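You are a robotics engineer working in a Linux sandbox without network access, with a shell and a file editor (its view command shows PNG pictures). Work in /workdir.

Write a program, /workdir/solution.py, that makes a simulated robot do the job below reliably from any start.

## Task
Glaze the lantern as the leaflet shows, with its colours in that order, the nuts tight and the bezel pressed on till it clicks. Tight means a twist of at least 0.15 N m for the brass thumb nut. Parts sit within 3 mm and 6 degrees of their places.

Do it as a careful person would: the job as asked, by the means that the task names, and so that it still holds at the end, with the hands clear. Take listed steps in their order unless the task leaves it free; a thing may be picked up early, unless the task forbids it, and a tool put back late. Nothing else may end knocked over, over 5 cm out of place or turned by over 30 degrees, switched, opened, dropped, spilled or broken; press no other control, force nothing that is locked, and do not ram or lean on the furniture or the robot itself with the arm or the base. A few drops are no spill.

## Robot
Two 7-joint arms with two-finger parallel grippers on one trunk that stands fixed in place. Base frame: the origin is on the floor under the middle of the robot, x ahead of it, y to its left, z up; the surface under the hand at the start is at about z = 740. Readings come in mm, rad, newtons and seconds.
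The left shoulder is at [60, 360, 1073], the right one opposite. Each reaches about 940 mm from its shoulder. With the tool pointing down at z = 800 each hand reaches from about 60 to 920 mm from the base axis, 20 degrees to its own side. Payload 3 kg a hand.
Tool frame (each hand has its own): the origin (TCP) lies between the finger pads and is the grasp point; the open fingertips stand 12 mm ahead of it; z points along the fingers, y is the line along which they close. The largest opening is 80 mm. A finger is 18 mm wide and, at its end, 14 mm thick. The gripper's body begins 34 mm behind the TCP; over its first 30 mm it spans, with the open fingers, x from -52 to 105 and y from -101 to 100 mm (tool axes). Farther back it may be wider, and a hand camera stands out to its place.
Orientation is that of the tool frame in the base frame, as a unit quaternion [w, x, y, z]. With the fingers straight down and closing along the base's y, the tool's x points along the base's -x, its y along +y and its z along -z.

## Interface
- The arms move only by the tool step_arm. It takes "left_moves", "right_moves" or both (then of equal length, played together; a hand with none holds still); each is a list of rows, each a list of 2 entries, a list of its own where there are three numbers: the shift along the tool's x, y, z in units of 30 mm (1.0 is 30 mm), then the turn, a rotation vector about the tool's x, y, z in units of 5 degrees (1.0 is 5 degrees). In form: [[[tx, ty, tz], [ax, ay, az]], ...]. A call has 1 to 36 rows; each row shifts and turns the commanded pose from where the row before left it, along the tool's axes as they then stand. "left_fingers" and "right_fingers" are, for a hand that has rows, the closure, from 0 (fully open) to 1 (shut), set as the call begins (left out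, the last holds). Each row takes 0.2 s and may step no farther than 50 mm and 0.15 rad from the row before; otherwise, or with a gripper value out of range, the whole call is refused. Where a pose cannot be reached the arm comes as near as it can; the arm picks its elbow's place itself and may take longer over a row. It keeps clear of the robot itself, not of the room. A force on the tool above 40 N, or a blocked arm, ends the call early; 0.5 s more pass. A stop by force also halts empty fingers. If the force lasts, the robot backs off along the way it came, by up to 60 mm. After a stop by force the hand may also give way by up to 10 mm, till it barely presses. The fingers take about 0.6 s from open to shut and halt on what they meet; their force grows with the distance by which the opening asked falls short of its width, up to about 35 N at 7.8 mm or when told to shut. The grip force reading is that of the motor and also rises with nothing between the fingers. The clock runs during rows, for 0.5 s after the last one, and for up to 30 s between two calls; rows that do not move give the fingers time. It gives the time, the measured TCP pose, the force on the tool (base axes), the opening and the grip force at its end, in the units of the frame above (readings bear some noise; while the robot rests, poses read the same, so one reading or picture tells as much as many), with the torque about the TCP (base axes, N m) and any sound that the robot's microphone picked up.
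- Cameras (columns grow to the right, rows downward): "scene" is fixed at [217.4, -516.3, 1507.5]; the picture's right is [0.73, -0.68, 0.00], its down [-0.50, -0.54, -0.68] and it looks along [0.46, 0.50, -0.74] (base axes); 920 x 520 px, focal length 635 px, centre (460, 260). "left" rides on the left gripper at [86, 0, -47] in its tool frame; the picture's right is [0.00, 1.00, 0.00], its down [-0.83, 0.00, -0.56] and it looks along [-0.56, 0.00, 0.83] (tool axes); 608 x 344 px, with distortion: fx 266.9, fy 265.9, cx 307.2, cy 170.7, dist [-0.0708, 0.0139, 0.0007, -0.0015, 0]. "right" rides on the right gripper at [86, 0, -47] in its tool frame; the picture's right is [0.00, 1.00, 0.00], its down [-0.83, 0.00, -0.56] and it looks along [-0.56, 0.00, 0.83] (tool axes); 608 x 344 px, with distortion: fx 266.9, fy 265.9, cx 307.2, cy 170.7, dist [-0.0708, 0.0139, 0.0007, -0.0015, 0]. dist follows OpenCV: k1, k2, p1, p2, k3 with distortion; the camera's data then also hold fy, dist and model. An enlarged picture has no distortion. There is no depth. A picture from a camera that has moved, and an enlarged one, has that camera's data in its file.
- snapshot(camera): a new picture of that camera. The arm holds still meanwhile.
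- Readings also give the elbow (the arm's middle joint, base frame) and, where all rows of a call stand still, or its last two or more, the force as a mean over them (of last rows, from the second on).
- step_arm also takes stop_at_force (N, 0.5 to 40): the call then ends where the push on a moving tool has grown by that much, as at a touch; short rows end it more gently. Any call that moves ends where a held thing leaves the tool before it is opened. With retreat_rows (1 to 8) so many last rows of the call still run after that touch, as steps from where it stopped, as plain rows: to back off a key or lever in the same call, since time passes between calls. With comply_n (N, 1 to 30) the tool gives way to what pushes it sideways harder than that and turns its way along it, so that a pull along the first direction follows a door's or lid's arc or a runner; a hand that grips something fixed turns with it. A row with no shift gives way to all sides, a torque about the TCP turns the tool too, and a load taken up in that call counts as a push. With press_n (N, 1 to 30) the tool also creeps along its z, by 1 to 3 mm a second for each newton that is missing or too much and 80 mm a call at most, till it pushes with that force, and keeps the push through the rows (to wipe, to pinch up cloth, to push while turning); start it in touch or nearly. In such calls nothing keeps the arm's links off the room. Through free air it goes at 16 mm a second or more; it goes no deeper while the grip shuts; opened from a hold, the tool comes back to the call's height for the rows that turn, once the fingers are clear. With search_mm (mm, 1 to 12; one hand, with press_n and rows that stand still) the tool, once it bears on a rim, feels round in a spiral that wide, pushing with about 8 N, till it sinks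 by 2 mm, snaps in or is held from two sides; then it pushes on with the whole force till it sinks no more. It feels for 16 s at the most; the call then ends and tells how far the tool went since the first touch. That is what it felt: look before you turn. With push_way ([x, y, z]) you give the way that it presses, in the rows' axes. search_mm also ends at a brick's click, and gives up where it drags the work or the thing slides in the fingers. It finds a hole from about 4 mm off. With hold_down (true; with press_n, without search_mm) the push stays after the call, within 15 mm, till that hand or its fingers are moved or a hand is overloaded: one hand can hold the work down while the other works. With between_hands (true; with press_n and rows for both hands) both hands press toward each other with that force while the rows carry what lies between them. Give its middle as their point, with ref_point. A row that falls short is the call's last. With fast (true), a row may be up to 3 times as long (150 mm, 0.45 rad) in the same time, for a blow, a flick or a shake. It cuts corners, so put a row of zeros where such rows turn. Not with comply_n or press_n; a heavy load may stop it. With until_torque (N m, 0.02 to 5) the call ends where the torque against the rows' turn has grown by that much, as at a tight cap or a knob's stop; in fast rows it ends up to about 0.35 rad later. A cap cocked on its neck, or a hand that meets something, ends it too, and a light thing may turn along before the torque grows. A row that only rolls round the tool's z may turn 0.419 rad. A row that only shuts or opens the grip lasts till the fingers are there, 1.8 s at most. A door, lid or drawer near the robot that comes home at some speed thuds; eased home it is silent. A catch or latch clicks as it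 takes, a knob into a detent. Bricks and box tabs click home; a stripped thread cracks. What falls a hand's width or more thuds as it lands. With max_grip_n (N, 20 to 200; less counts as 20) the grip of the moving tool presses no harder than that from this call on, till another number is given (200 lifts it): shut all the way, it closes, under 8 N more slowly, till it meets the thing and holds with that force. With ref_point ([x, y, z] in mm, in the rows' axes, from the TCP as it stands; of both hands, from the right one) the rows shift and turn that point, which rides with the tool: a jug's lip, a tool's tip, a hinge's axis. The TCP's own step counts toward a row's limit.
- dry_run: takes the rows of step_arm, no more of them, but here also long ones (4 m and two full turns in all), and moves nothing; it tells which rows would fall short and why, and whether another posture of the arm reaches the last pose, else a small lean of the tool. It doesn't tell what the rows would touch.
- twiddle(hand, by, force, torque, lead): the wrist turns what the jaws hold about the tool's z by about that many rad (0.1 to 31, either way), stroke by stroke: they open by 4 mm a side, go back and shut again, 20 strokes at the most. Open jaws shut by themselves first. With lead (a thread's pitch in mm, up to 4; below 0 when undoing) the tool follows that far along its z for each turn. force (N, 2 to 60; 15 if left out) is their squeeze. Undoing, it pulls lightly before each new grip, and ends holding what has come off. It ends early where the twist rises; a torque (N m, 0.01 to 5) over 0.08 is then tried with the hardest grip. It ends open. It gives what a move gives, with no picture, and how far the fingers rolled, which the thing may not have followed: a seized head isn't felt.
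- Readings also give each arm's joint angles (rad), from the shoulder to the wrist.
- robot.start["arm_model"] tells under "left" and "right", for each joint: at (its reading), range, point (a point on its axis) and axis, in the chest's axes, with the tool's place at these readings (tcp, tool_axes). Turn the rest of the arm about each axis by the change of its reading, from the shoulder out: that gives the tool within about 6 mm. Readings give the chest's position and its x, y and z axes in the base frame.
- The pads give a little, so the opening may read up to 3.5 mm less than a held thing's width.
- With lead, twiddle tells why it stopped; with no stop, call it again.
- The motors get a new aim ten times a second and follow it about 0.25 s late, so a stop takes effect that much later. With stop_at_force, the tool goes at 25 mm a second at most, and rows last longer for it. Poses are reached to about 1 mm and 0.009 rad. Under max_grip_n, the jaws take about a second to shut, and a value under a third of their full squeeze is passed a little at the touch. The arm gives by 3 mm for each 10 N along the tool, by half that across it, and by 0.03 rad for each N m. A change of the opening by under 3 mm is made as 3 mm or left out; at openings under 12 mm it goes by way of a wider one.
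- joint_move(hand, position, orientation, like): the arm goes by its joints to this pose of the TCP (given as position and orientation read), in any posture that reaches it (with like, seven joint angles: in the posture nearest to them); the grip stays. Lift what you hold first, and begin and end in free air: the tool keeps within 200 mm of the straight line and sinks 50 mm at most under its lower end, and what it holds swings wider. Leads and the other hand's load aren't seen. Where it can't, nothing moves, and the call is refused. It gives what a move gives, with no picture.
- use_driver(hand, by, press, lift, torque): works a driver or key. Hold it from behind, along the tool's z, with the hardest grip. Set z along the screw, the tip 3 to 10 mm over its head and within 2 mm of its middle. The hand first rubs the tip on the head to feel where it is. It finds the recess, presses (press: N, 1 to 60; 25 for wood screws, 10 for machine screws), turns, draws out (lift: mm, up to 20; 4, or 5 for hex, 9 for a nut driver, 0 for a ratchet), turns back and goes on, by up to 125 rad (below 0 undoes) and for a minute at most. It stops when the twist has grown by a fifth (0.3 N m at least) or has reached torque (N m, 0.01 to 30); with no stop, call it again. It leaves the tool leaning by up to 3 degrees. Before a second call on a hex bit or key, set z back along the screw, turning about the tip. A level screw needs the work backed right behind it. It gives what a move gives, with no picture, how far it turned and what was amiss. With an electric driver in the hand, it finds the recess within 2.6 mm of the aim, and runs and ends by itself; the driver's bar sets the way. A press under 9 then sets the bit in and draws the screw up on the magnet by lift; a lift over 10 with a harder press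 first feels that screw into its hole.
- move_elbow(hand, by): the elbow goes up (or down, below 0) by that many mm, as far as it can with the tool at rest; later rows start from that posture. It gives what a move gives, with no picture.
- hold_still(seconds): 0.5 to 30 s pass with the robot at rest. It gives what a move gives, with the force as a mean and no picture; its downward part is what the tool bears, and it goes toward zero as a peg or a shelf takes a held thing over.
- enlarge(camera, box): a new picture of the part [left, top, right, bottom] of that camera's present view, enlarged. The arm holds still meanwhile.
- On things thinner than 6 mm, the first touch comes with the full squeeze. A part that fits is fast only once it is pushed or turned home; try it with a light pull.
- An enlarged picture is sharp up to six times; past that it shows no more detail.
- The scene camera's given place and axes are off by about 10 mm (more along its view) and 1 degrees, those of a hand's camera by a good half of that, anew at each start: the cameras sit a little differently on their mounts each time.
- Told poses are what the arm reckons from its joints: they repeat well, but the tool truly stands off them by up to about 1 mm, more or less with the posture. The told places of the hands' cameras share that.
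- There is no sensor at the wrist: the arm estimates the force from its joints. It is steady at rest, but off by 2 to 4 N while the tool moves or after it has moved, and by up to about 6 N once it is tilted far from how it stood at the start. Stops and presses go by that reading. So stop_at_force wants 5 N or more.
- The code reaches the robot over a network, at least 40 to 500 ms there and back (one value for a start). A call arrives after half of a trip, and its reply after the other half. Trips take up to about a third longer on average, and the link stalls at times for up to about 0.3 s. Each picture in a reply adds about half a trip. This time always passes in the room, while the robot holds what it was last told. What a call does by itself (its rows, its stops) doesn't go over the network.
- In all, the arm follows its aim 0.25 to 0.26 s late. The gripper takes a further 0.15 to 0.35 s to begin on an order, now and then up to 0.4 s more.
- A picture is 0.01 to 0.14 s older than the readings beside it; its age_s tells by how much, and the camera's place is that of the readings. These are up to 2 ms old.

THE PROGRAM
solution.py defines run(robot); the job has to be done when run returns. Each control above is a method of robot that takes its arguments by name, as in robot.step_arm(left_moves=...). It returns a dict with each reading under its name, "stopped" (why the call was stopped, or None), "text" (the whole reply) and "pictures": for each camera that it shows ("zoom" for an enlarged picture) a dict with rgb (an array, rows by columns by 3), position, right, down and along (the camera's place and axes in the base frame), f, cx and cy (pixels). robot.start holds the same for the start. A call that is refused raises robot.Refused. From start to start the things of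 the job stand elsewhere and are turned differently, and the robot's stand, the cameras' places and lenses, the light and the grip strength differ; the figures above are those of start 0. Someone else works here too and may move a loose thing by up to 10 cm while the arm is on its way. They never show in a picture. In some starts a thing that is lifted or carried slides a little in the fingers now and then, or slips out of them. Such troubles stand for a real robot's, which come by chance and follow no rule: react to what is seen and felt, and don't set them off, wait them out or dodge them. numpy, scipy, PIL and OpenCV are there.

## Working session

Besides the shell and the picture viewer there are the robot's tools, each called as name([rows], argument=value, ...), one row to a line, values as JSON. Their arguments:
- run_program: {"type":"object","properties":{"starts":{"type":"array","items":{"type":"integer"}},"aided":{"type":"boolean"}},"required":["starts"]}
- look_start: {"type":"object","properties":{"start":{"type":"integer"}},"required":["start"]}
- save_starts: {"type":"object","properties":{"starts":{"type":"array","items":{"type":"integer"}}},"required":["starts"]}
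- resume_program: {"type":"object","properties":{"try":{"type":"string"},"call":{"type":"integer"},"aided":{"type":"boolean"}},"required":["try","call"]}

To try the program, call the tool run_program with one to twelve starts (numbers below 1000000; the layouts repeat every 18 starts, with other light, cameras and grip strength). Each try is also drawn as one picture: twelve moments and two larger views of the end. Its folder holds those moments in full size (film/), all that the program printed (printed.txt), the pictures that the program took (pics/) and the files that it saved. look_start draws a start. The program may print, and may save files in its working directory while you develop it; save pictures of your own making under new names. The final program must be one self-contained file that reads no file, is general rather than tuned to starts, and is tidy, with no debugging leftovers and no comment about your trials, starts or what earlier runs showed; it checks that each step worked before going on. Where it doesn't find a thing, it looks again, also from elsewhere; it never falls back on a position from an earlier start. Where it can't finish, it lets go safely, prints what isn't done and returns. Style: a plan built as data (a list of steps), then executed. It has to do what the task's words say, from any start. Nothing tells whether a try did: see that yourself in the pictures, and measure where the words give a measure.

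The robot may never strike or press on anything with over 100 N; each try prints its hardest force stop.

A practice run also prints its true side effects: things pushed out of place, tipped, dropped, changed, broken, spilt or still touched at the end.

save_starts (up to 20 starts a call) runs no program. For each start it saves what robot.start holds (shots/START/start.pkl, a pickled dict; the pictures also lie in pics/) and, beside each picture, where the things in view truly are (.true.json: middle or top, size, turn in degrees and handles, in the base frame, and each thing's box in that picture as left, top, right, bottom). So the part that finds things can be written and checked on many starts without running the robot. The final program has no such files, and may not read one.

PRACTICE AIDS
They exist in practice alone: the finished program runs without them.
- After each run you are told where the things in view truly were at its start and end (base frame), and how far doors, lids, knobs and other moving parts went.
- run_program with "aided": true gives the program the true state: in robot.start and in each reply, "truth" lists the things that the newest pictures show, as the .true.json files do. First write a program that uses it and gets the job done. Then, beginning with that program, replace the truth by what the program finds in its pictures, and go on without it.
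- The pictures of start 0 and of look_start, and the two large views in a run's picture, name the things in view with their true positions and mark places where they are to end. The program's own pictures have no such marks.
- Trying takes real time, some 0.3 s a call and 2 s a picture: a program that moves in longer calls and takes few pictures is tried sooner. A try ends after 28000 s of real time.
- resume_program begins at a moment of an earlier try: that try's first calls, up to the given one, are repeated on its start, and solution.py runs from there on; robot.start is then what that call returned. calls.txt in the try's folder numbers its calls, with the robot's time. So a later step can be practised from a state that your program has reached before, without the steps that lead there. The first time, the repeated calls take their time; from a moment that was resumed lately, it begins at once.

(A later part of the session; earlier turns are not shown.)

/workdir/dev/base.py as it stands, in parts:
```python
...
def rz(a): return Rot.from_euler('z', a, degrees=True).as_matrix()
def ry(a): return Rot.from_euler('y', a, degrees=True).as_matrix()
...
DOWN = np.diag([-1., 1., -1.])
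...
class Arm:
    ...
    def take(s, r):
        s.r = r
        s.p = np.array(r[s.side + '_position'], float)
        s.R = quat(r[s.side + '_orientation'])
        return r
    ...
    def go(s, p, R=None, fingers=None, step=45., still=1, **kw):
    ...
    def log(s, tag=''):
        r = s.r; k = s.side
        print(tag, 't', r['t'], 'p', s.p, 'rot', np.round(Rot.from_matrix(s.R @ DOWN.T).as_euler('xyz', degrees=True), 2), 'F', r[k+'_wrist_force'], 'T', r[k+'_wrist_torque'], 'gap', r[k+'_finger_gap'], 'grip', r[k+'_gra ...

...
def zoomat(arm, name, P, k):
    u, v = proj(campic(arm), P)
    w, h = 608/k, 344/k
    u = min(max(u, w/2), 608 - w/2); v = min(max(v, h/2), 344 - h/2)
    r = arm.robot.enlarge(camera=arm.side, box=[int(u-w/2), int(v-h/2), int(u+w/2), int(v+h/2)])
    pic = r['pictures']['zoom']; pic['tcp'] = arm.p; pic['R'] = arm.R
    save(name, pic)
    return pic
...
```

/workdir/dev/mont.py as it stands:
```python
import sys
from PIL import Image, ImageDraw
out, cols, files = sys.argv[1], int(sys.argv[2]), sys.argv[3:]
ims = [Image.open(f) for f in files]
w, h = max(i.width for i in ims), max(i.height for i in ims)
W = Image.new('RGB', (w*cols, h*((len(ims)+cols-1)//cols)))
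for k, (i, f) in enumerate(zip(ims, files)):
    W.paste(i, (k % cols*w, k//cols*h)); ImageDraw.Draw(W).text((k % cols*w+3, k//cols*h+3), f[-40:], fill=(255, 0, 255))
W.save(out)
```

View /tmp/a.png

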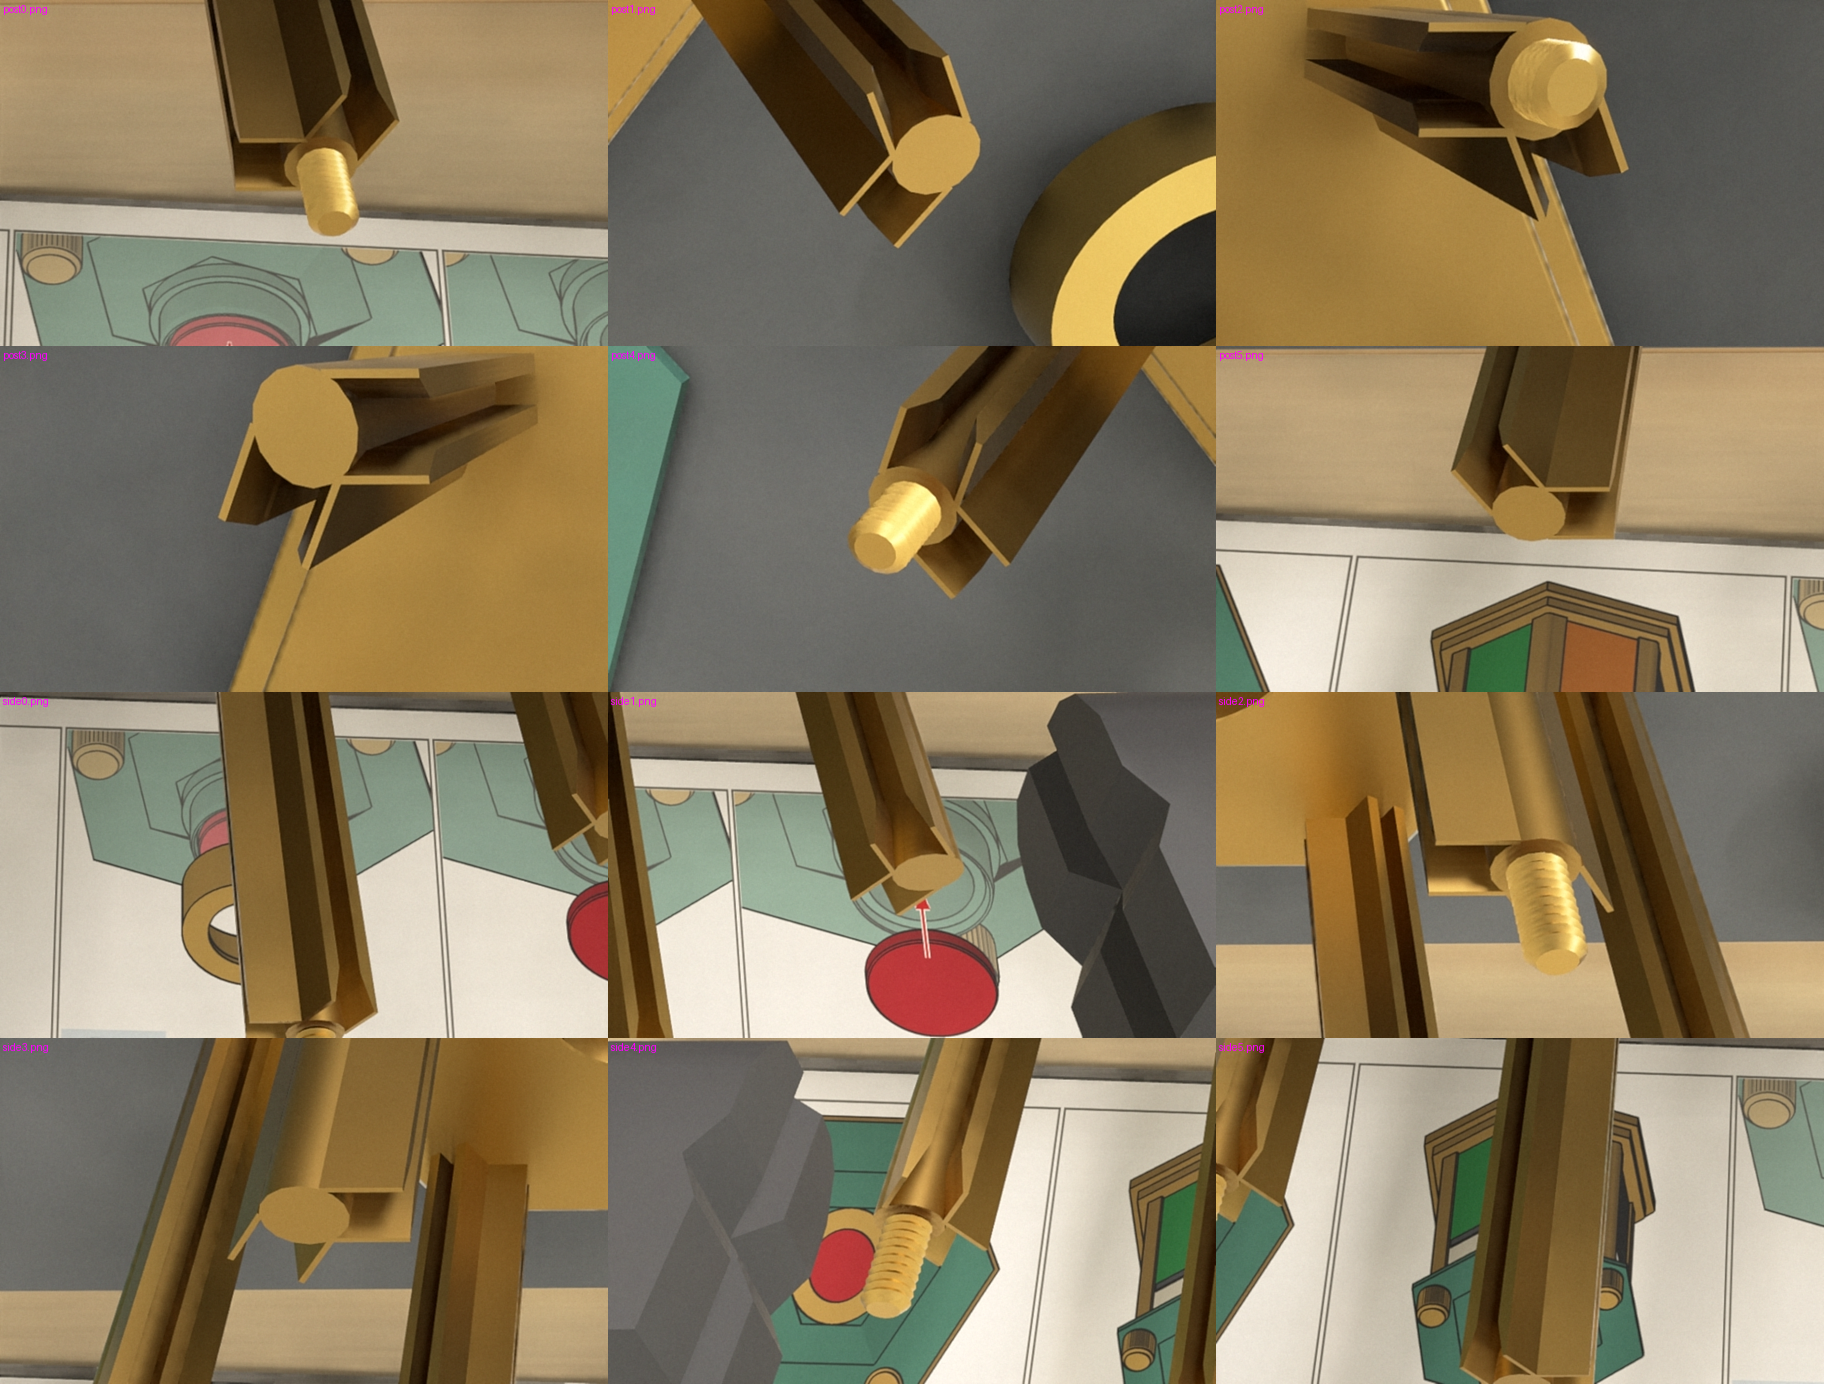

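View /tmp/b.png

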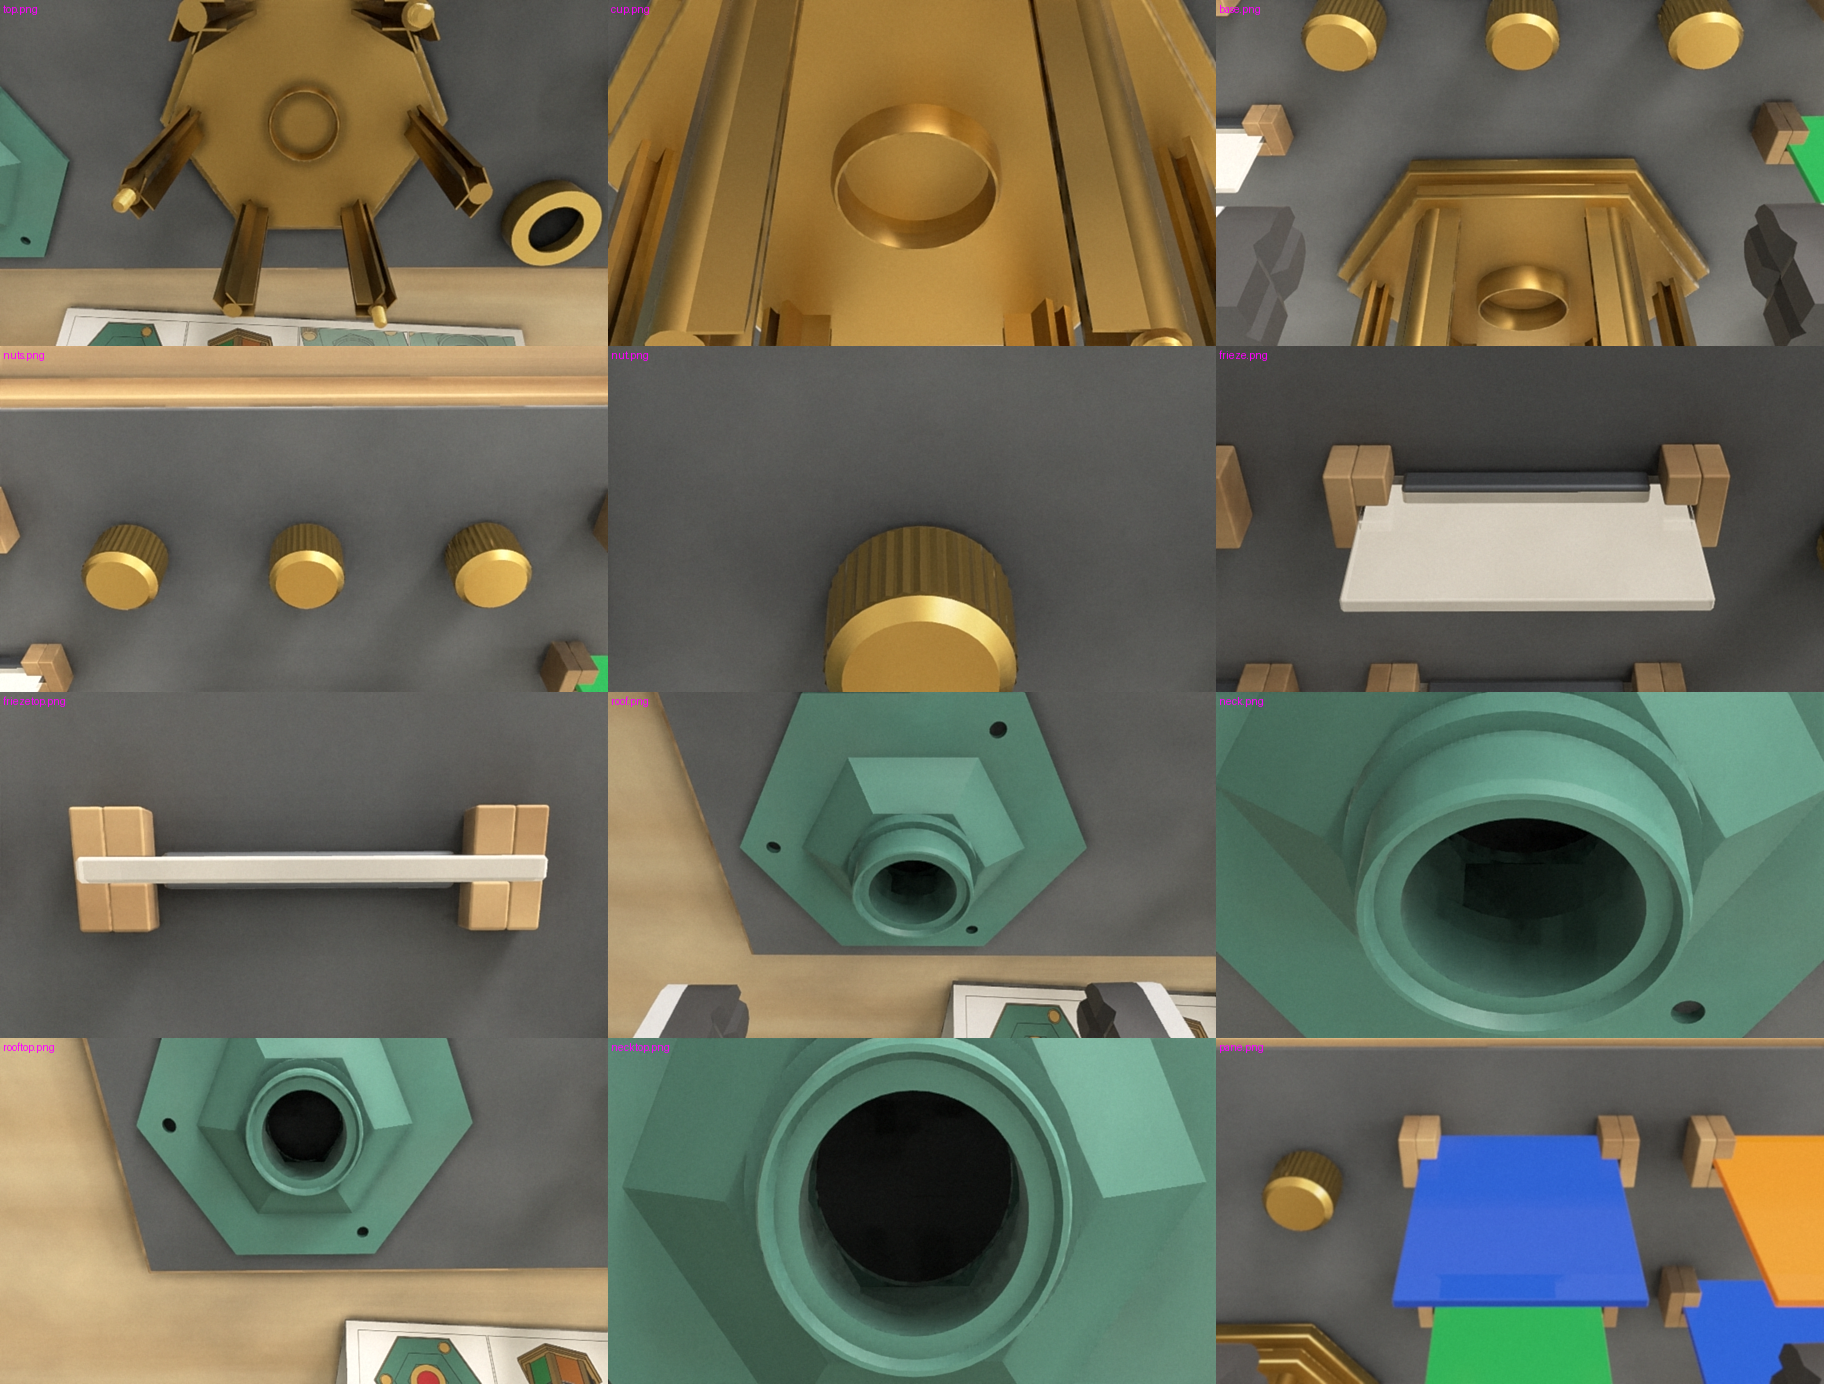

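View /tmp/c.png

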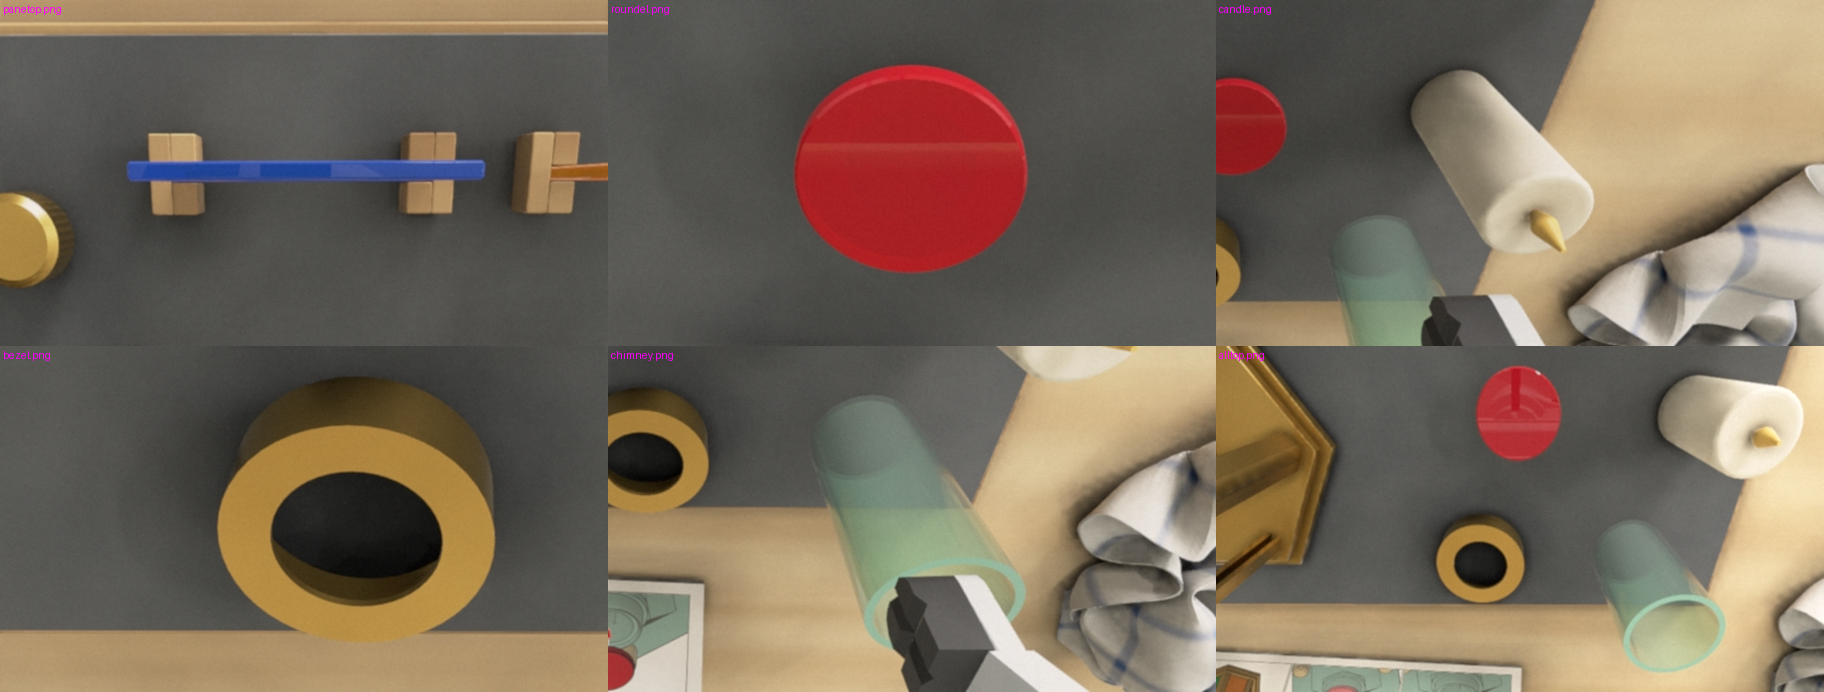

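```bash
cd /workdir; cat > dev/e4.py <<'EOF'
def run(robot):
    L, Rr = Arm(robot, 'left'), Arm(robot, 'right')
    # commanded pose bookkeeping
    Z = [[0,0,0],[0,0,0]]
    for i in range(4):
        Rr.take(robot.step_arm(right_moves=[Z])); Rr.log('still')
    for i in range(6):
        Rr.take(robot.step_arm(right_moves=[[[0,0.3/30,0],[0,0,0]]])); Rr.log('0.3y')
    for i in range(3):
        Rr.take(robot.step_arm(right_moves=[[[0,1,0],[0,0,0]]])); Rr.log('+30y')
        Rr.take(robot.step_arm(right_moves=[[[0,-1,0],[0,0,0]]])); Rr.log('-30y')
    for i in range(3):
        Rr.take(robot.step_arm(right_moves=[[[0,0,0],[0,0,1]]]*4)); Rr.log('+20rz')
        Rr.take(robot.step_arm(right_moves=[[[0,0,0],[0,0,-1]]]*4)); Rr.log('-20rz')
    Rr.take(robot.hold_still(seconds=1)); Rr.log('hold')
    Rr.go([700, -100, 950], DOWN, fingers=1); Rr.log()
    zoomat(Rr, 'a', [772, -100, 860], 1.5)
    Rr.go([708, -100, 875], DOWN, stop_at_force=6); Rr.log()
    zoomat(Rr, 'b', [772, -100, 860], 1.5)
    r = Rr.go([708, -128, 875], DOWN, stop_at_force=6, step=2); Rr.log(); print(r['text'])
    zoomat(Rr, 'c', [772, -100, 860], 1.5)
    Rr.go([708, -100, 875], DOWN); Rr.log()
    Rr.go([700, -100, 950], DOWN); Rr.log()
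    zoomat(Rr, 'd', [772, -100, 860], 1.5)
EOF
cat dev/base.py dev/e4.py > solution.py
```

```text
(no output)
```

run_program(starts=[0])

```text
start 0: the program ran to its end; ended at 34 s after 32 calls; force stops 0; side effects: none; picture: runs/006_start0/film.png
truly, at the start (base frame, mm): battery candle middle [750.0, 200.0, 805.0], turned 0.0 degrees; glass chimney middle [842.0, 180.0, 807.0], turned 0.0 degrees; orange lantern pane middle [670.0, 205.0, 795.0], turned -90.0 degrees; leaded frieze middle [670.0, -405.0, 775.0], turned -90.0 degrees; green lantern pane middle [670.0, 25.0, 795.0], turned -90.0 degrees; leaded frieze middle [670.0, -225.0, 775.0], turned -90.0 degrees; blue lantern pane middle [670.0, 115.0, 795.0], turned -90.0 degrees; leaded frieze middle [670.0, -315.0, 775.0], turned -90.0 degrees; orange lantern pane middle [605.0, 115.0, 795.0], turned -90.0 degrees; leaded frieze middle [605.0, -315.0, 775.0], turned -90.0 degrees; green lantern pane middle [605.0, 205.0, 795.0], turned -90.0 degrees; leaded frieze middle [605.0, -405.0, 775.0], turned -90.0 degrees; blue lantern pane middle [605.0, 25.0, 795.0], turned -90.0 degrees; leaded frieze middle [605.0, -225.0, 775.0], turned -90.0 degrees; lantern roof middle [798.0, -345.0, 779.0], turned -90.0 degrees; red glass roundel middle [750.0, 100.0, 780.0], turned 0.0 degrees
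truly, at the end (base frame, mm): battery candle middle [750.0, 200.0, 805.0], turned 0.0 degrees; glass chimney middle [842.0, 180.0, 807.0], turned 0.0 degrees; orange lantern pane middle [670.0, 205.0, 795.0], turned -90.0 degrees; leaded frieze middle [670.0, -405.0, 775.0], turned -90.0 degrees; green lantern pane middle [670.0, 25.0, 795.0], turned -90.0 degrees; leaded frieze middle [670.0, -225.0, 775.0], turned -90.0 degrees; blue lantern pane middle [670.0, 115.0, 795.0], turned -90.0 degrees; leaded frieze middle [670.0, -315.0, 775.0], turned -90.0 degrees; orange lantern pane middle [605.0, 115.0, 795.0], turned -90.0 degrees; leaded frieze middle [605.0, -315.0, 775.0], turned -90.0 degrees; green lantern pane middle [605.0, 205.0, 795.0], turned -90.0 degrees; leaded frieze middle [605.0, -405.0, 775.0], turned -90.0 degrees; blue lantern pane middle [605.0, 25.0, 795.0], turned -90.0 degrees; leaded frieze middle [605.0, -225.0, 775.0], turned -90.0 degrees; lantern roof middle [798.0, -345.0, 779.0], turned -90.0 degrees; red glass roundel middle [750.0, 100.0, 780.0], turned 0.0 degrees
.7 -187.4 1075.2] rot [-0.11  0.11  0.34] F [-0.1, -0.9, -1.0] T [0.09, 0.04, -0.05] gap 79.9 grip 0.0 J [0.206, -0.035, 0.12, 2.1, 0.003, 1.079, 0.321] stop None
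hold t 22.8 p [ 567.7 -187.4 1075.2] rot [-0.11  0.11  0.11] F [0.0, -0.9, -1.0] T [0.09, 0.05, -0.05] gap 79.9 grip 0.0 J [0.206, -0.035, 0.122, 2.1, 0.003, 1.079, 0.323] stop None
 t 24.6 p [700.5 -99.9 949.9] rot [-0.23  0.11 -0.  ] F [0.5, -2.6, -0.8] T [0.26, 0.22, -0.03] gap 0.0 grip 27.2 J [0.279, 0.56, 0.129, 1.592, -0.084, 0.998, 0.436] stop None
 t 28.6 p [708.4 -99.6 875.8] rot [ 0.23 -0.23 -0.  ] F [1.2, -1.1, -0.2] T [0.22, 0.17, 0.12] gap 0.0 grip 26.5 J [0.283, 0.684, 0.119, 1.59, -0.096, 0.867, 0.436] stop None
STOPPED stopped in row 9 (right hand): the force on the tool changed by as much as was asked; the commanded pose now lies on the row's line, as far along as the tool got
 t 31.2 p [ 708.3 -111.6  875.7] rot [ 0.23 -0.23 -0.  ] F [0.8, 0.9, -0.7] T [0.14, 0.24, 0.1] gap 0.0 grip 27.6 J [0.267, 0.67, 0.117, 1.614, -0.093, 0.857, 0.419] stop stopped in row 9 (right hand): the force on the tool changed by as much as was asked; the commanded pose now lies on the row's line, as far along as the tool got
t: 31.2
left_position: [501.6, 209.8, 1028.8]
left_orientation: [-0.002, 0.002, 1.0, 0.0]
left_wrist_force: [-1.6, -1.7, -1.9]
left_wrist_torque: [0.2, -0.17, 0.06]
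left_finger_gap: 79.9
left_grasp_force: 0.2
left_joint angles: [0.22, -0.19, 0.106, 2.398, 0.024, 0.935, 0.305]
left_elbow: [78.2, 347.0, 1399.0]
right_position: [708.3, -111.6, 875.7]
right_orientation: [0.002, 0.0, 1.0, 0.002]
right_wrist_force: [0.8, 0.9, -0.7]
right_wrist_torque: [0.14, 0.24, 0.1]
right_finger_gap: 0.0
right_grasp_force: 27.6
right_joint angles: [0.267, 0.67, 0.117, 1.614, -0.093, 0.857, 0.419]
right_elbow: [308.8, -281.8, 1269.9]
right joints allow a turn about the tool's z of: [2.094, -4.538]
chest position: [-0.1, -0.1, 1073.0]
chest axes: [[1.0, 0.0, 0.0], [0.0, 1.0, 0.0], [0.0, 0.0, 1.0]]
stopped in row 9 (right hand): the force on the tool changed by as much as was asked; the commanded pose now lies on the row's line, as far along as the tool got
 t 32.4 p [ 708.  -100.6  875. ] rot [-0.23  0.11 -0.  ] F [1.3, -0.7, -2.2] T [0.12, 0.19, 0.0] gap 0.0 grip 27.1 J [0.286, 0.688, 0.115, 1.585, -0.098, 0.878, 0.438] stop None
 t 33.6 p [700.3 -99.5 949.8] rot [-0.23  0.11 -0.  ] F [-0.2, -1.4, -1.5] T [0.3, 0.0, -0.08] gap 0.0 grip 27.1 J [0.283, 0.56, 0.126, 1.59, -0.082, 0.998, 0.435] stop None
```

```bash
cd /workdir/runs/006_start0; cat printed.txt | cut -c1-200 | head -30; python3 ../../dev/mont.py /tmp/a.png 2 a.png b.png c.png d.png; python3 -c "
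import json
for n in ['a','b','c','d']:
    import pickle; p=pickle.load(open(n+'.pkl','rb')); print({k:v for k,v in p.items() if k!='rgb'})
"
```

```text
still t 0.8 p [ 568.3 -188.9 1075.7] rot [-0.11  0.11 -0.  ] F [-0.1, -0.3, -0.3] T [0.06, 0.06, 0.03] gap 79.9 grip 0.0 J [0.213, -0.037, 0.112, 2.1, 0.003, 1.079, 0.321] stop None
still t 1.6 p [ 568.3 -188.9 1075.7] rot [-0.11  0.11 -0.  ] F [-0.1, -0.3, -0.3] T [0.06, 0.06, 0.04] gap 79.9 grip 0.1 J [0.213, -0.037, 0.112, 2.1, 0.003, 1.079, 0.321] stop None
still t 2.4 p [ 568.3 -188.9 1075.7] rot [-0.11  0.11 -0.  ] F [-0.2, -0.3, -0.3] T [0.06, 0.06, 0.03] gap 79.9 grip 0.1 J [0.213, -0.037, 0.112, 2.1, 0.003, 1.079, 0.321] stop None
still t 3.2 p [ 568.3 -188.9 1075.7] rot [-0.11  0.11 -0.  ] F [-0.1, -0.3, -0.2] T [0.06, 0.06, 0.04] gap 79.9 grip 0.1 J [0.213, -0.037, 0.112, 2.1, 0.003, 1.079, 0.321] stop None
0.3y t 4.0 p [ 568.3 -188.9 1075.7] rot [-0.11  0.11 -0.  ] F [-0.1, -0.4, -0.2] T [0.07, 0.05, 0.04] gap 79.9 grip 0.1 J [0.213, -0.037, 0.112, 2.1, 0.003, 1.079, 0.321] stop None
0.3y t 4.8 p [ 568.3 -188.9 1075.7] rot [-0.11  0.11 -0.  ] F [-0.1, -0.3, -0.3] T [0.06, 0.06, 0.04] gap 79.9 grip 0.0 J [0.213, -0.037, 0.112, 2.1, 0.003, 1.079, 0.321] stop None
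0.3y t 5.6 p [ 568.2 -187.9 1075.6] rot [-0.11  0.11  0.11] F [0.5, -2.3, -0.3] T [0.39, 0.16, 0.04] gap 79.9 grip 0.0 J [0.213, -0.035, 0.112, 2.098, 0.003, 1.08, 0.323] stop None
0.3y t 6.4 p [ 568.3 -188.4 1075.7] rot [-0.11  0.11 -0.  ] F [0.4, -2.0, -0.4] T [0.34, 0.16, 0.04] gap 79.9 grip 0.0 J [0.213, -0.035, 0.112, 2.098, 0.003, 1.079, 0.323] stop None
0.3y t 7.2 p [ 568.1 -186.8 1075.7] rot [-0.11  0.11  0.11] F [-0.2, -1.7, -1.1] T [0.28, 0.11, -0.01] gap 79.9 grip 0.1 J [0.215, -0.035, 0.113, 2.098, 0.003, 1.08, 0.325] stop None
0.3y t 8.0 p [ 568.2 -186.9 1075.7] rot [-0.11  0.11 -0.  ] F [-0.1, -1.7, -1.0] T [0.29, 0.12, -0.01] gap 79.9 grip 0.1 J [0.215, -0.035, 0.113, 2.098, 0.003, 1.08, 0.325] stop None
+30y t 8.8 p [ 567.4 -157.7 1075.7] rot [-0.23  0.11 -0.  ] F [0.5, -1.2, -1.5] T [0.26, 0.14, -0.03] gap 79.9 grip 0.1 J [0.239, -0.005, 0.141, 2.061, -0.002, 1.087, 0.38] stop None
-30y t 9.6 p [ 567.8 -187.3 1075.9] rot [0.   0.11 0.11] F [0.1, -0.9, -1.1] T [0.18, 0.07, 0.02] gap 79.9 grip 0.0 J [0.213, -0.035, 0.113, 2.1, 0.005, 1.079, 0.321] stop None
+30y t 10.4 p [ 568.2 -158.  1075.3] rot [-0.23  0.11 -0.  ] F [0.0, -1.7, -0.9] T [0.24, 0.23, 0.11] gap 79.9 grip 0.0 J [0.237, -0.003, 0.141, 2.059, -0.002, 1.086, 0.38] stop None
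-30y t 11.2 p [ 568.  -187.2 1076. ] rot [0.   0.   0.11] F [1.0, 0.0, -1.1] T [0.05, 0.4, -0.16] gap 79.9 grip 0.0 J [0.211, -0.037, 0.115, 2.1, 0.005, 1.079, 0.321] stop None
+30y t 12.0 p [ 568.4 -157.7 1075.2] rot [-0.23  0.11 -0.  ] F [0.3, -1.5, -1.1] T [0.29, -0.04, -0.01] gap 79.9 grip 0.1 J [0.237, -0.002, 0.143, 2.059, -0.002, 1.086, 0.38] stop None
-30y t 12.8 p [ 568.3 -186.7 1075.9] rot [0.   0.   0.11] F [0.8, -0.1, -1.1] T [0.12, 0.33, 0.11] gap 79.9 grip 0.0 J [0.209, -0.035, 0.117, 2.098, 0.005, 1.079, 0.323] stop None
+20rz t 14.2 p [ 568.1 -187.2 1075.6] rot [-1.100e-01 -2.000e-02 -2.015e+01] F [0.3, 0.4, -1.7] T [0.09, 0.09, 0.15] gap 79.9 grip 0.1 J [0.204, -0.035, 0.122, 2.1, 0.003, 1.079, 0.675] stop None
-20rz t 15.6 p [ 568.1 -187.2 1075.5] rot [0.   0.11 0.34] F [1.0, 0.1, -1.0] T [0.16, 0.17, -0.17] gap 79.9 grip 0.1 J [0.209, -0.035, 0.119, 2.098, 0.003, 1.079, 0.319] stop None
+20rz t 17.0 p [ 568.  -187.2 1075.4] rot [-1.100e-01 -2.000e-02 -2.015e+01] F [0.6, -0.1, -1.1] T [0.09, 0.3, 0.03] gap 79.9 grip 0.0 J [0.202, -0.035, 0.124, 2.1, 0.003, 1.079, 0.677] stop None
-20rz t 18.4 p [ 568.  -187.2 1075.4] rot [-0.11  0.11 -0.  ] F [1.2, -0.9, -0.4] T [0.2, 0.22, 0.05] gap 79.9 grip 0.0 J [0.208, -0.035, 0.12, 2.1, 0.003, 1.079, 0.325] stop None
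+20rz t 19.8 p [ 567.7 -187.3 1075.2] rot [-1.100e-01 -2.000e-02 -2.015e+01] F [-0.5, -1.0, -0.5] T [0.01, 0.24, -0.1] gap 79.9 grip 0.1 J [0.201, -0.035, 0.126, 2.1, 0.003, 1.079, 0.677] stop None
-20rz t 21.2 p [ 567.7 -187.4 1075.2] rot [-0.11  0.11  0.34] F [-0.1, -0.9, -1.0] T [0.09, 0.04, -0.05] gap 79.9 grip 0.0 J [0.206, -0.035, 0.12, 2.1, 0.003, 1.079, 0.321] stop None
hold t 22.8 p [ 567.7 -187.4 1075.2] rot [-0.11  0.11  0.11] F [0.0, -0.9, -1.0] T [0.09, 0.05, -0.05] gap 79.9 grip 0.0 J [0.206, -0.035, 0.122, 2.1, 0.003, 1.079, 0.323] stop None
 t 24.6 p [700.5 -99.9 949.9] rot [-0.23  0.11 -0.  ] F [0.5, -2.6, -0.8] T [0.26, 0.22, -0.03] gap 0.0 grip 27.2 J [0.279, 0.56, 0.129, 1.592, -0.084, 0.998, 0.436] stop None
 t 28.6 p [708.4 -99.6 875.8] rot [ 0.23 -0.23 -0.  ] F [1.2, -1.1, -0.2] T [0.22, 0.17, 0.12] gap 0.0 grip 26.5 J [0.283, 0.684, 0.119, 1.59, -0.096, 0.867, 0.436] stop None
STOPPED stopped in row 9 (right hand): the force on the tool changed by as much as was asked; the commanded pose now lies on the row's line, as far along as the tool got
 t 31.2 p [ 708.3 -111.6  875.7] rot [ 0.23 -0.23 -0.  ] F [0.8, 0.9, -0.7] T [0.14, 0.24, 0.1] gap 0.0 grip 27.6 J [0.267, 0.67, 0.117, 1.614, -0.093, 0.857, 0.419] stop stopped in row 9 (right hand)
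t: 31.2
left_position: [501.6, 209.8, 1028.8]
left_orientation: [-0.002, 0.002, 1.0, 0.0]
{'position': array([615.2, -99.4, 998.2]), 'right': array([ 0.0025,  1.    , -0.002 ]), 'down': array([ 0.827 , -0.0009,  0.5623]), 'along': array([ 0.5623, -0.0031, -0.827 ]), 'f': 375.9, 'cx': 303.4, 'cy': 84.0, 'age_s': 0.035, 'tcp': array([700.5, -99.9, 949.9]), 'R': array([[-9.99998e-01, -3.99998e-06, -1.99999e-03],
       [ 3.99998e-06,  9.99992e-01, -3.99998e-03],
       [ 1.99999e-03, -3.99998e-03, -9.99990e-01]])}
{'position': array([622.9, -99.4, 922.9]), 'right': array([0.0021, 1.    , 0.0045]), 'down': array([ 0.8239, -0.0042,  0.5668]), 'along': array([ 0.5668,  0.0025, -0.8239]), 'f': 376.0, 'cx': 305.0, 'cy': 84.0, 'age_s': 0.023, 'tcp': array([708.4, -99.6, 875.8]), 'R': array([[-9.999920e-01, -7.999936e-06,  3.999968e-03],
       [ 7.999936e-06,  9.999920e-01,  3.999968e-03],
       [-3.999968e-03,  3.999968e-03, -9.999840e-01]])}
{'position': array([ 622.8, -111.4,  923.2]), 'right': array([0.002 , 1.    , 0.0043]), 'down': array([ 0.8239, -0.004 ,  0.5668]), 'along': array([ 0.5668,  0.0024, -0.8239]), 'f': 373.2, 'cx': 268.6, 'cy': 84.1, 'age_s': 0.042, 'tcp': array([ 708.3, -111.6,  875.7]), 'R': array([[-9.999920e-01, -7.999936e-06,  3.999968e-03],
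       [ 7.999936e-06,  9.999920e-01,  3.999968e-03],
       [-3.999968e-03,  3.999968e-03, -9.999840e-01]])}
{'position': array([615. , -98.6, 997.5]), 'right': array([ 0.0023,  1.    , -0.0018]), 'down': array([ 0.8271, -0.0009,  0.562 ]), 'along': array([ 0.562 , -0.0028, -0.8271]), 'f': 375.9, 'cx': 303.4, 'cy': 84.0, 'age_s': 0.033, 'tcp': array([700.3, -99.5, 949.8]), 'R': array([[-9.99998e-01, -3.99998e-06, -1.99999e-03],
       [ 3.99998e-06,  9.99992e-01, -3.99998e-03],
       [ 1.99999e-03, -3.99998e-03, -9.99990e-01]])}
```

View /tmp/a.png

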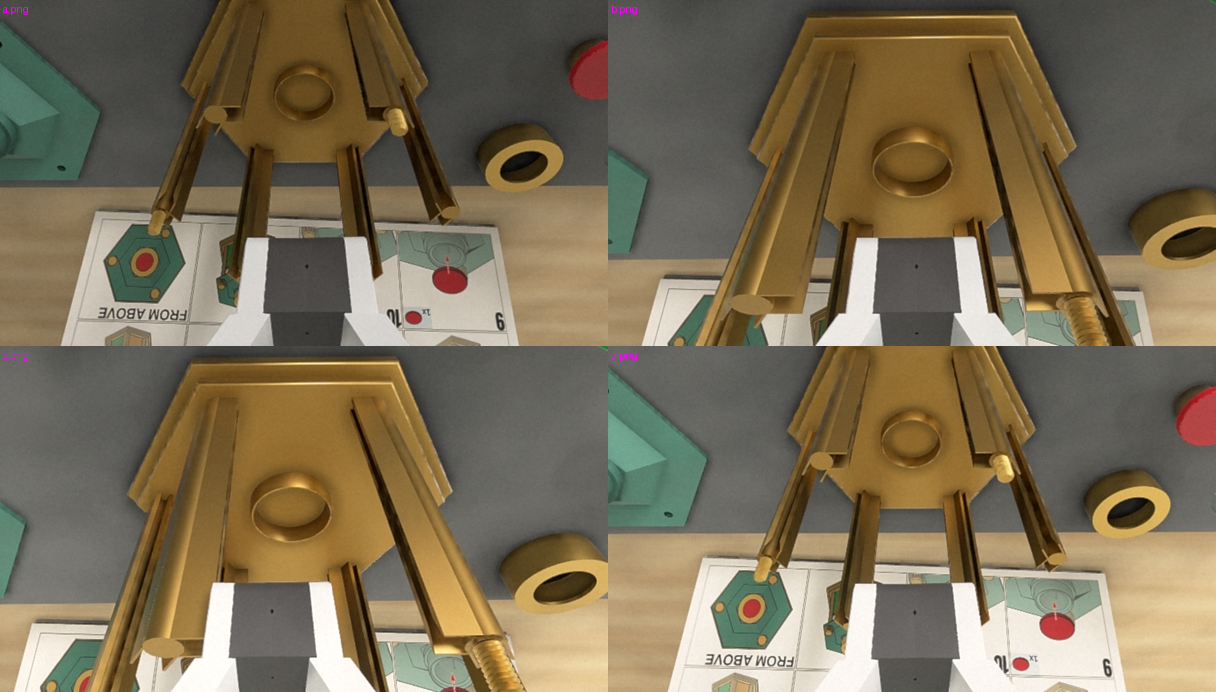

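```bash
cd /workdir; cat > dev/kin.py <<'EOF'
import numpy as np, pickle
from scipy.spatial.transform import Rotation as Rot
class Kin:
    def __init__(s, start, side):
        m = start['arm_model'][side]
        s.at = np.array(m['at']); s.rng = np.array(m['range'])
        s.c = np.array(start['chest position'])
        s.pt = np.array(m['point']) + s.c; s.ax = np.array(m['axis']); s.ax /= np.linalg.norm(s.ax, axis=1)[:, None]
        s.tcp = np.array(m['tcp']) + s.c; s.R0 = np.array(m['tool_axes']).T
    def fk(s, q):
        R, t = np.eye(3), np.zeros(3); P, A = [], []
        for i in range(7):
            p, a = R @ s.pt[i] + t, R @ s.ax[i]
            P.append(p); A.append(a)
            M = Rot.from_rotvec(a * (q[i] - s.at[i])).as_matrix()
            R, t = M @ R, M @ (t - p) + p
        return R @ s.tcp + t, R @ s.R0, np.array(P), np.array(A)
if __name__ == '__main__':
    d = pickle.load(open('shots/0/start.pkl', 'rb'))
    k = Kin(d, 'right')
    for q, p in (([0.286, 0.853, 0.101, 1.007, -0.08, 1.288, 0.375], [786.1, -99.7, 982.9]), ([0.271, 1.052, 0.101, 0.562, -0.024, 1.714, 0.326], [772.2, -122.8, 1005.2]), ([0.33, 0.555, 0.01, 1.632, -0.374, 0.482, 0.625], [789.7, -109.8, 1001.1])):
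        t, R, P, A = k.fk(q); print(t - p, np.linalg.norm(P[4] - P[0]))
    for j4 in (0.1, .3, .467, .56, .7, .8, 1.0):
        t, R, P, A = k.fk([0, 0, 0, j4, 0, 1, 0]); print(j4, np.linalg.norm(P[4] - P[0]), R.T @ (P[4] - t))
    t, R, P, A = k.fk([0, 0, 0, 0, 0, 0, 0]); print(np.round(t), np.round(R, 2), np.round(P), np.round(A, 2))
    k = Kin(d, 'left')
    t, R, P, A = k.fk([0, 0, 0, 0, 0, 0, 0]); print(np.round(t), np.round(R, 2), np.round(P), np.round(A, 2))
EOF
python3 dev/kin.py
cat > dev/e5.py <<'EOF'
def run(robot):
    L, Rr = Arm(robot, 'left'), Arm(robot, 'right')
    L.go([480, 450, 1050], DOWN)
    k = 0
    for p, R in (([780, -100, 1000], DOWN), ([700, -100, 990], DOWN), ([740, -100, 1000], rz(40) @ DOWN), ([740, -140, 1000], rz(90) @ DOWN), ([740, -60, 1000], rz(-50) @ DOWN), ([750, -80, 1000], rz(-90) @ DOWN), ([640, -100, 950], ry(-15) @ DOWN)):
        Rr.go(p, R, still=2); Rr.log()
        zoomat(Rr, f'v{k}', [768, -100, 860], 1.7); k += 1
    Rr.go([700, -100, 950], DOWN, fingers=1); Rr.log()
    zoomat(Rr, 'a', [772, -100, 860], 1.5)
    Rr.go([708, -100, 875], DOWN, stop_at_force=6); Rr.log()
    r = Rr.go([708, -128, 875], DOWN, stop_at_force=18, step=2); Rr.log()
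    zoomat(Rr, 'c', [772, -100, 860], 1.5)
    Rr.go([708, -100, 875], DOWN); Rr.log()
    Rr.go([700, -100, 950], DOWN); Rr.log()
    zoomat(Rr, 'd', [772, -100, 860], 1.5)
    # reach
    Rr.go([700, -360, 950], DOWN); Rr.log()
    for tilt in (0, 15, 30, 45):
        for z in (800, 900, 1000):
            rows = Rr.rows([([700, -360, z], ry(-tilt) @ DOWN)], 4000, 3)
            Q = ry(-tilt) @ DOWN
            rows += [[list(Q.T @ [400/30, 0, 0]), [0,0,0]]]
            print(tilt, z, robot.dry_run(right_moves=rows)['text'])
EOF
cat dev/base.py dev/e5.py > solution.py
```

```text
[-0.19219979 -0.87650872 -0.53705492] 693.5466968322745
[-0.08613706  0.33548257  0.43702827] 718.5796415995785
[-0.41527333 -0.16831703 -0.85710507] 601.8517183332254
0.1 707.4083858898458 [ 8.79983405e+01  5.06001147e-03 -2.07094670e+02]
0.3 716.8982445862766 [ 8.79983405e+01  5.06001147e-03 -2.07094670e+02]
0.467 719.3836572035268 [ 8.79983405e+01  5.06001147e-03 -2.07094670e+02]
0.56 718.6127474972257 [ 8.79983405e+01  5.06001147e-03 -2.07094670e+02]
0.7 714.5489847937969 [ 8.79983405e+01  5.06001147e-03 -2.07094670e+02]
0.8 709.5202626641717 [ 8.79983405e+01  5.06001147e-03 -2.07094670e+02]
1.0 694.2074796307069 [ 8.79983405e+01  5.06001147e-03 -2.07094670e+02]
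[ -28. -360. 1980.] [[ 1.  0. -0.]
 [-0.  1.  0.]
 [ 0. -0.  1.]] [[  60. -360. 1073.]
 [  60. -360. 1073.]
 [  60. -360. 1389.]
 [ 142. -360. 1389.]
 [  60. -360. 1773.]
 [  60. -360. 1773.]
 [ -28. -360. 1880.]] [[ 0.  0.  1.]
 [ 0.  1.  0.]
 [ 0.  0.  1.]
 [ 0.  1.  0.]
 [-0.  0.  1.]
 [ 0.  1. -0.]
 [-0.  0.  1.]]
[ -28.  360. 1980.] [[ 1. -0. -0.]
 [ 0.  1.  0.]
 [ 0. -0.  1.]] [[  60.  360. 1073.]
 [  60.  360. 1073.]
 [  60.  360. 1389.]
 [ 142.  360. 1389.]
 [  60.  360. 1773.]
 [  60.  360. 1773.]
 [ -28.  360. 1880.]] [[ 0.  0. -1.]
 [ 0.  1.  0.]
 [ 0. -0. -1.]
 [-0.  1. -0.]
 [ 0. -0. -1.]
 [-0.  1. -0.]
 [ 0. -0. -1.]]
```

run_program(starts=[0])

```text
start 0: the program ran to its end; ended at 36 s after 36 calls; force stops 0; side effects: none; picture: runs/007_start0/film.png
truly, at the start (base frame, mm): battery candle middle [750.0, 200.0, 805.0], turned 0.0 degrees; glass chimney middle [842.0, 180.0, 807.0], turned 0.0 degrees; orange lantern pane middle [670.0, 205.0, 795.0], turned -90.0 degrees; leaded frieze middle [670.0, -405.0, 775.0], turned -90.0 degrees; green lantern pane middle [670.0, 25.0, 795.0], turned -90.0 degrees; leaded frieze middle [670.0, -225.0, 775.0], turned -90.0 degrees; blue lantern pane middle [670.0, 115.0, 795.0], turned -90.0 degrees; leaded frieze middle [670.0, -315.0, 775.0], turned -90.0 degrees; orange lantern pane middle [605.0, 115.0, 795.0], turned -90.0 degrees; leaded frieze middle [605.0, -315.0, 775.0], turned -90.0 degrees; green lantern pane middle [605.0, 205.0, 795.0], turned -90.0 degrees; leaded frieze middle [605.0, -405.0, 775.0], turned -90.0 degrees; blue lantern pane middle [605.0, 25.0, 795.0], turned -90.0 degrees; leaded frieze middle [605.0, -225.0, 775.0], turned -90.0 degrees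; lantern roof middle [798.0, -345.0, 779.0], turned -90.0 degrees; red glass roundel middle [750.0, 100.0, 780.0], turned 0.0 degrees
truly, at the end (base frame, mm): battery candle middle [750.0, 200.0, 805.0], turned 0.0 degrees; glass chimney middle [842.0, 180.0, 807.0], turned 0.0 degrees; orange lantern pane middle [670.0, 205.0, 795.0], turned -90.0 degrees; leaded frieze middle [670.0, -405.0, 775.0], turned -90.0 degrees; green lantern pane middle [670.0, 25.0, 795.0], turned -90.0 degrees; leaded frieze middle [670.0, -225.0, 775.0], turned -90.0 degrees; blue lantern pane middle [670.0, 115.0, 795.0], turned -90.0 degrees; leaded frieze middle [670.0, -315.0, 775.0], turned -90.0 degrees; orange lantern pane middle [605.0, 115.0, 795.0], turned -90.0 degrees; leaded frieze middle [605.0, -315.0, 775.0], turned -90.0 degrees; green lantern pane middle [605.0, 205.0, 795.0], turned -90.0 degrees; leaded frieze middle [605.0, -405.0, 775.0], turned -90.0 degrees; blue lantern pane middle [605.0, 25.0, 795.0], turned -90.0 degrees; leaded frieze middle [605.0, -225.0, 775.0], turned -90.0 degrees; lantern roof middle [798.0, -345.0, 779.0], turned -90.0 degrees; red glass roundel middle [750.0, 100.0, 780.0], turned 0.0 degrees
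e force on the tool changed by as much as was asked; the commanded pose now lies on the row's line, as far along as the tool got
 t 31.2 p [ 708.5 -100.   873.9] rot [-0.34  0.34 -0.34] F [-0.2, -0.6, -0.7] T [0.2, 0.23, 0.02] gap 0.0 grip 26.8 J [0.319, 0.689, 0.075, 1.578, -0.066, 0.881, 0.424] stop None
 t 32.5 p [699.8 -99.  950.3] rot [ 0.11  0.   -0.34] F [1.3, 0.3, -1.5] T [0.01, 0.16, 0.02] gap 0.0 grip 27.4 J [0.316, 0.555, 0.086, 1.597, -0.052, 0.991, 0.422] stop None
 t 34.6 p [ 701.3 -360.7  950.5] rot [-0.   -0.11  0.23] F [1.0, -0.7, -0.4] T [0.12, 0.12, 0.01] gap 0.0 grip 27.2 J [0.005, 0.407, -0.007, 1.834, 0.003, 0.901, -0.007] stop None
0 800 right hand would fall short: row 2 (row 2: the arm is stretched; short by 236.0 mm and 0.0 rad; no clear posture reaches the last pose from here)
0 900 right hand would fall short: row 2 (row 2: the arm is stretched; short by 234.0 mm and 0.0 rad; no clear posture reaches the last pose from here)
0 1000 right hand would fall short: row 2 (row 2: the arm is stretched; short by 245.0 mm and 0.0 rad; no clear posture reaches the last pose from here)
15 800 right hand would fall short: row 2 (row 2: the arm is stretched; short by 189.0 mm and 0.0 rad; no clear posture reaches the last pose from here)
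15 900 right hand would fall short: row 2 (row 2: the arm is stretched; short by 182.0 mm and 0.0 rad; no clear posture reaches the last pose from here)
15 1000 right hand would fall short: row 2 (row 2: the arm is stretched; short by 190.0 mm and 0.0 rad; no clear posture reaches the last pose from here)
30 800 right hand would fall short: row 2 (row 2: the arm is stretched; short by 154.0 mm and 0.0 rad; no clear posture reaches the last pose from here)
30 900 right hand would fall short: row 2 (row 2: the arm is stretched; short by 142.0 mm and 0.0 rad; no clear posture reaches the last pose from here)
30 1000 right hand would fall short: row 2 (row 2: the arm is stretched; short by 144.0 mm and 0.0 rad; no clear posture reaches the last pose from here)
45 800 right hand would fall short: row 2 (row 2: the arm is stretched; short by 141.0 mm and 0.0 rad; no clear posture reaches the last pose from here)
45 900 right hand would fall short: row 2 (row 2: the arm is stretched; short by 118.0 mm and 0.0 rad; no clear posture reaches the last pose from here)
45 1000 right hand would fall short: row 2 (row 2: the arm is stretched; short by 112.0 mm and 0.0 rad; no clear posture reaches the last pose from here)
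```

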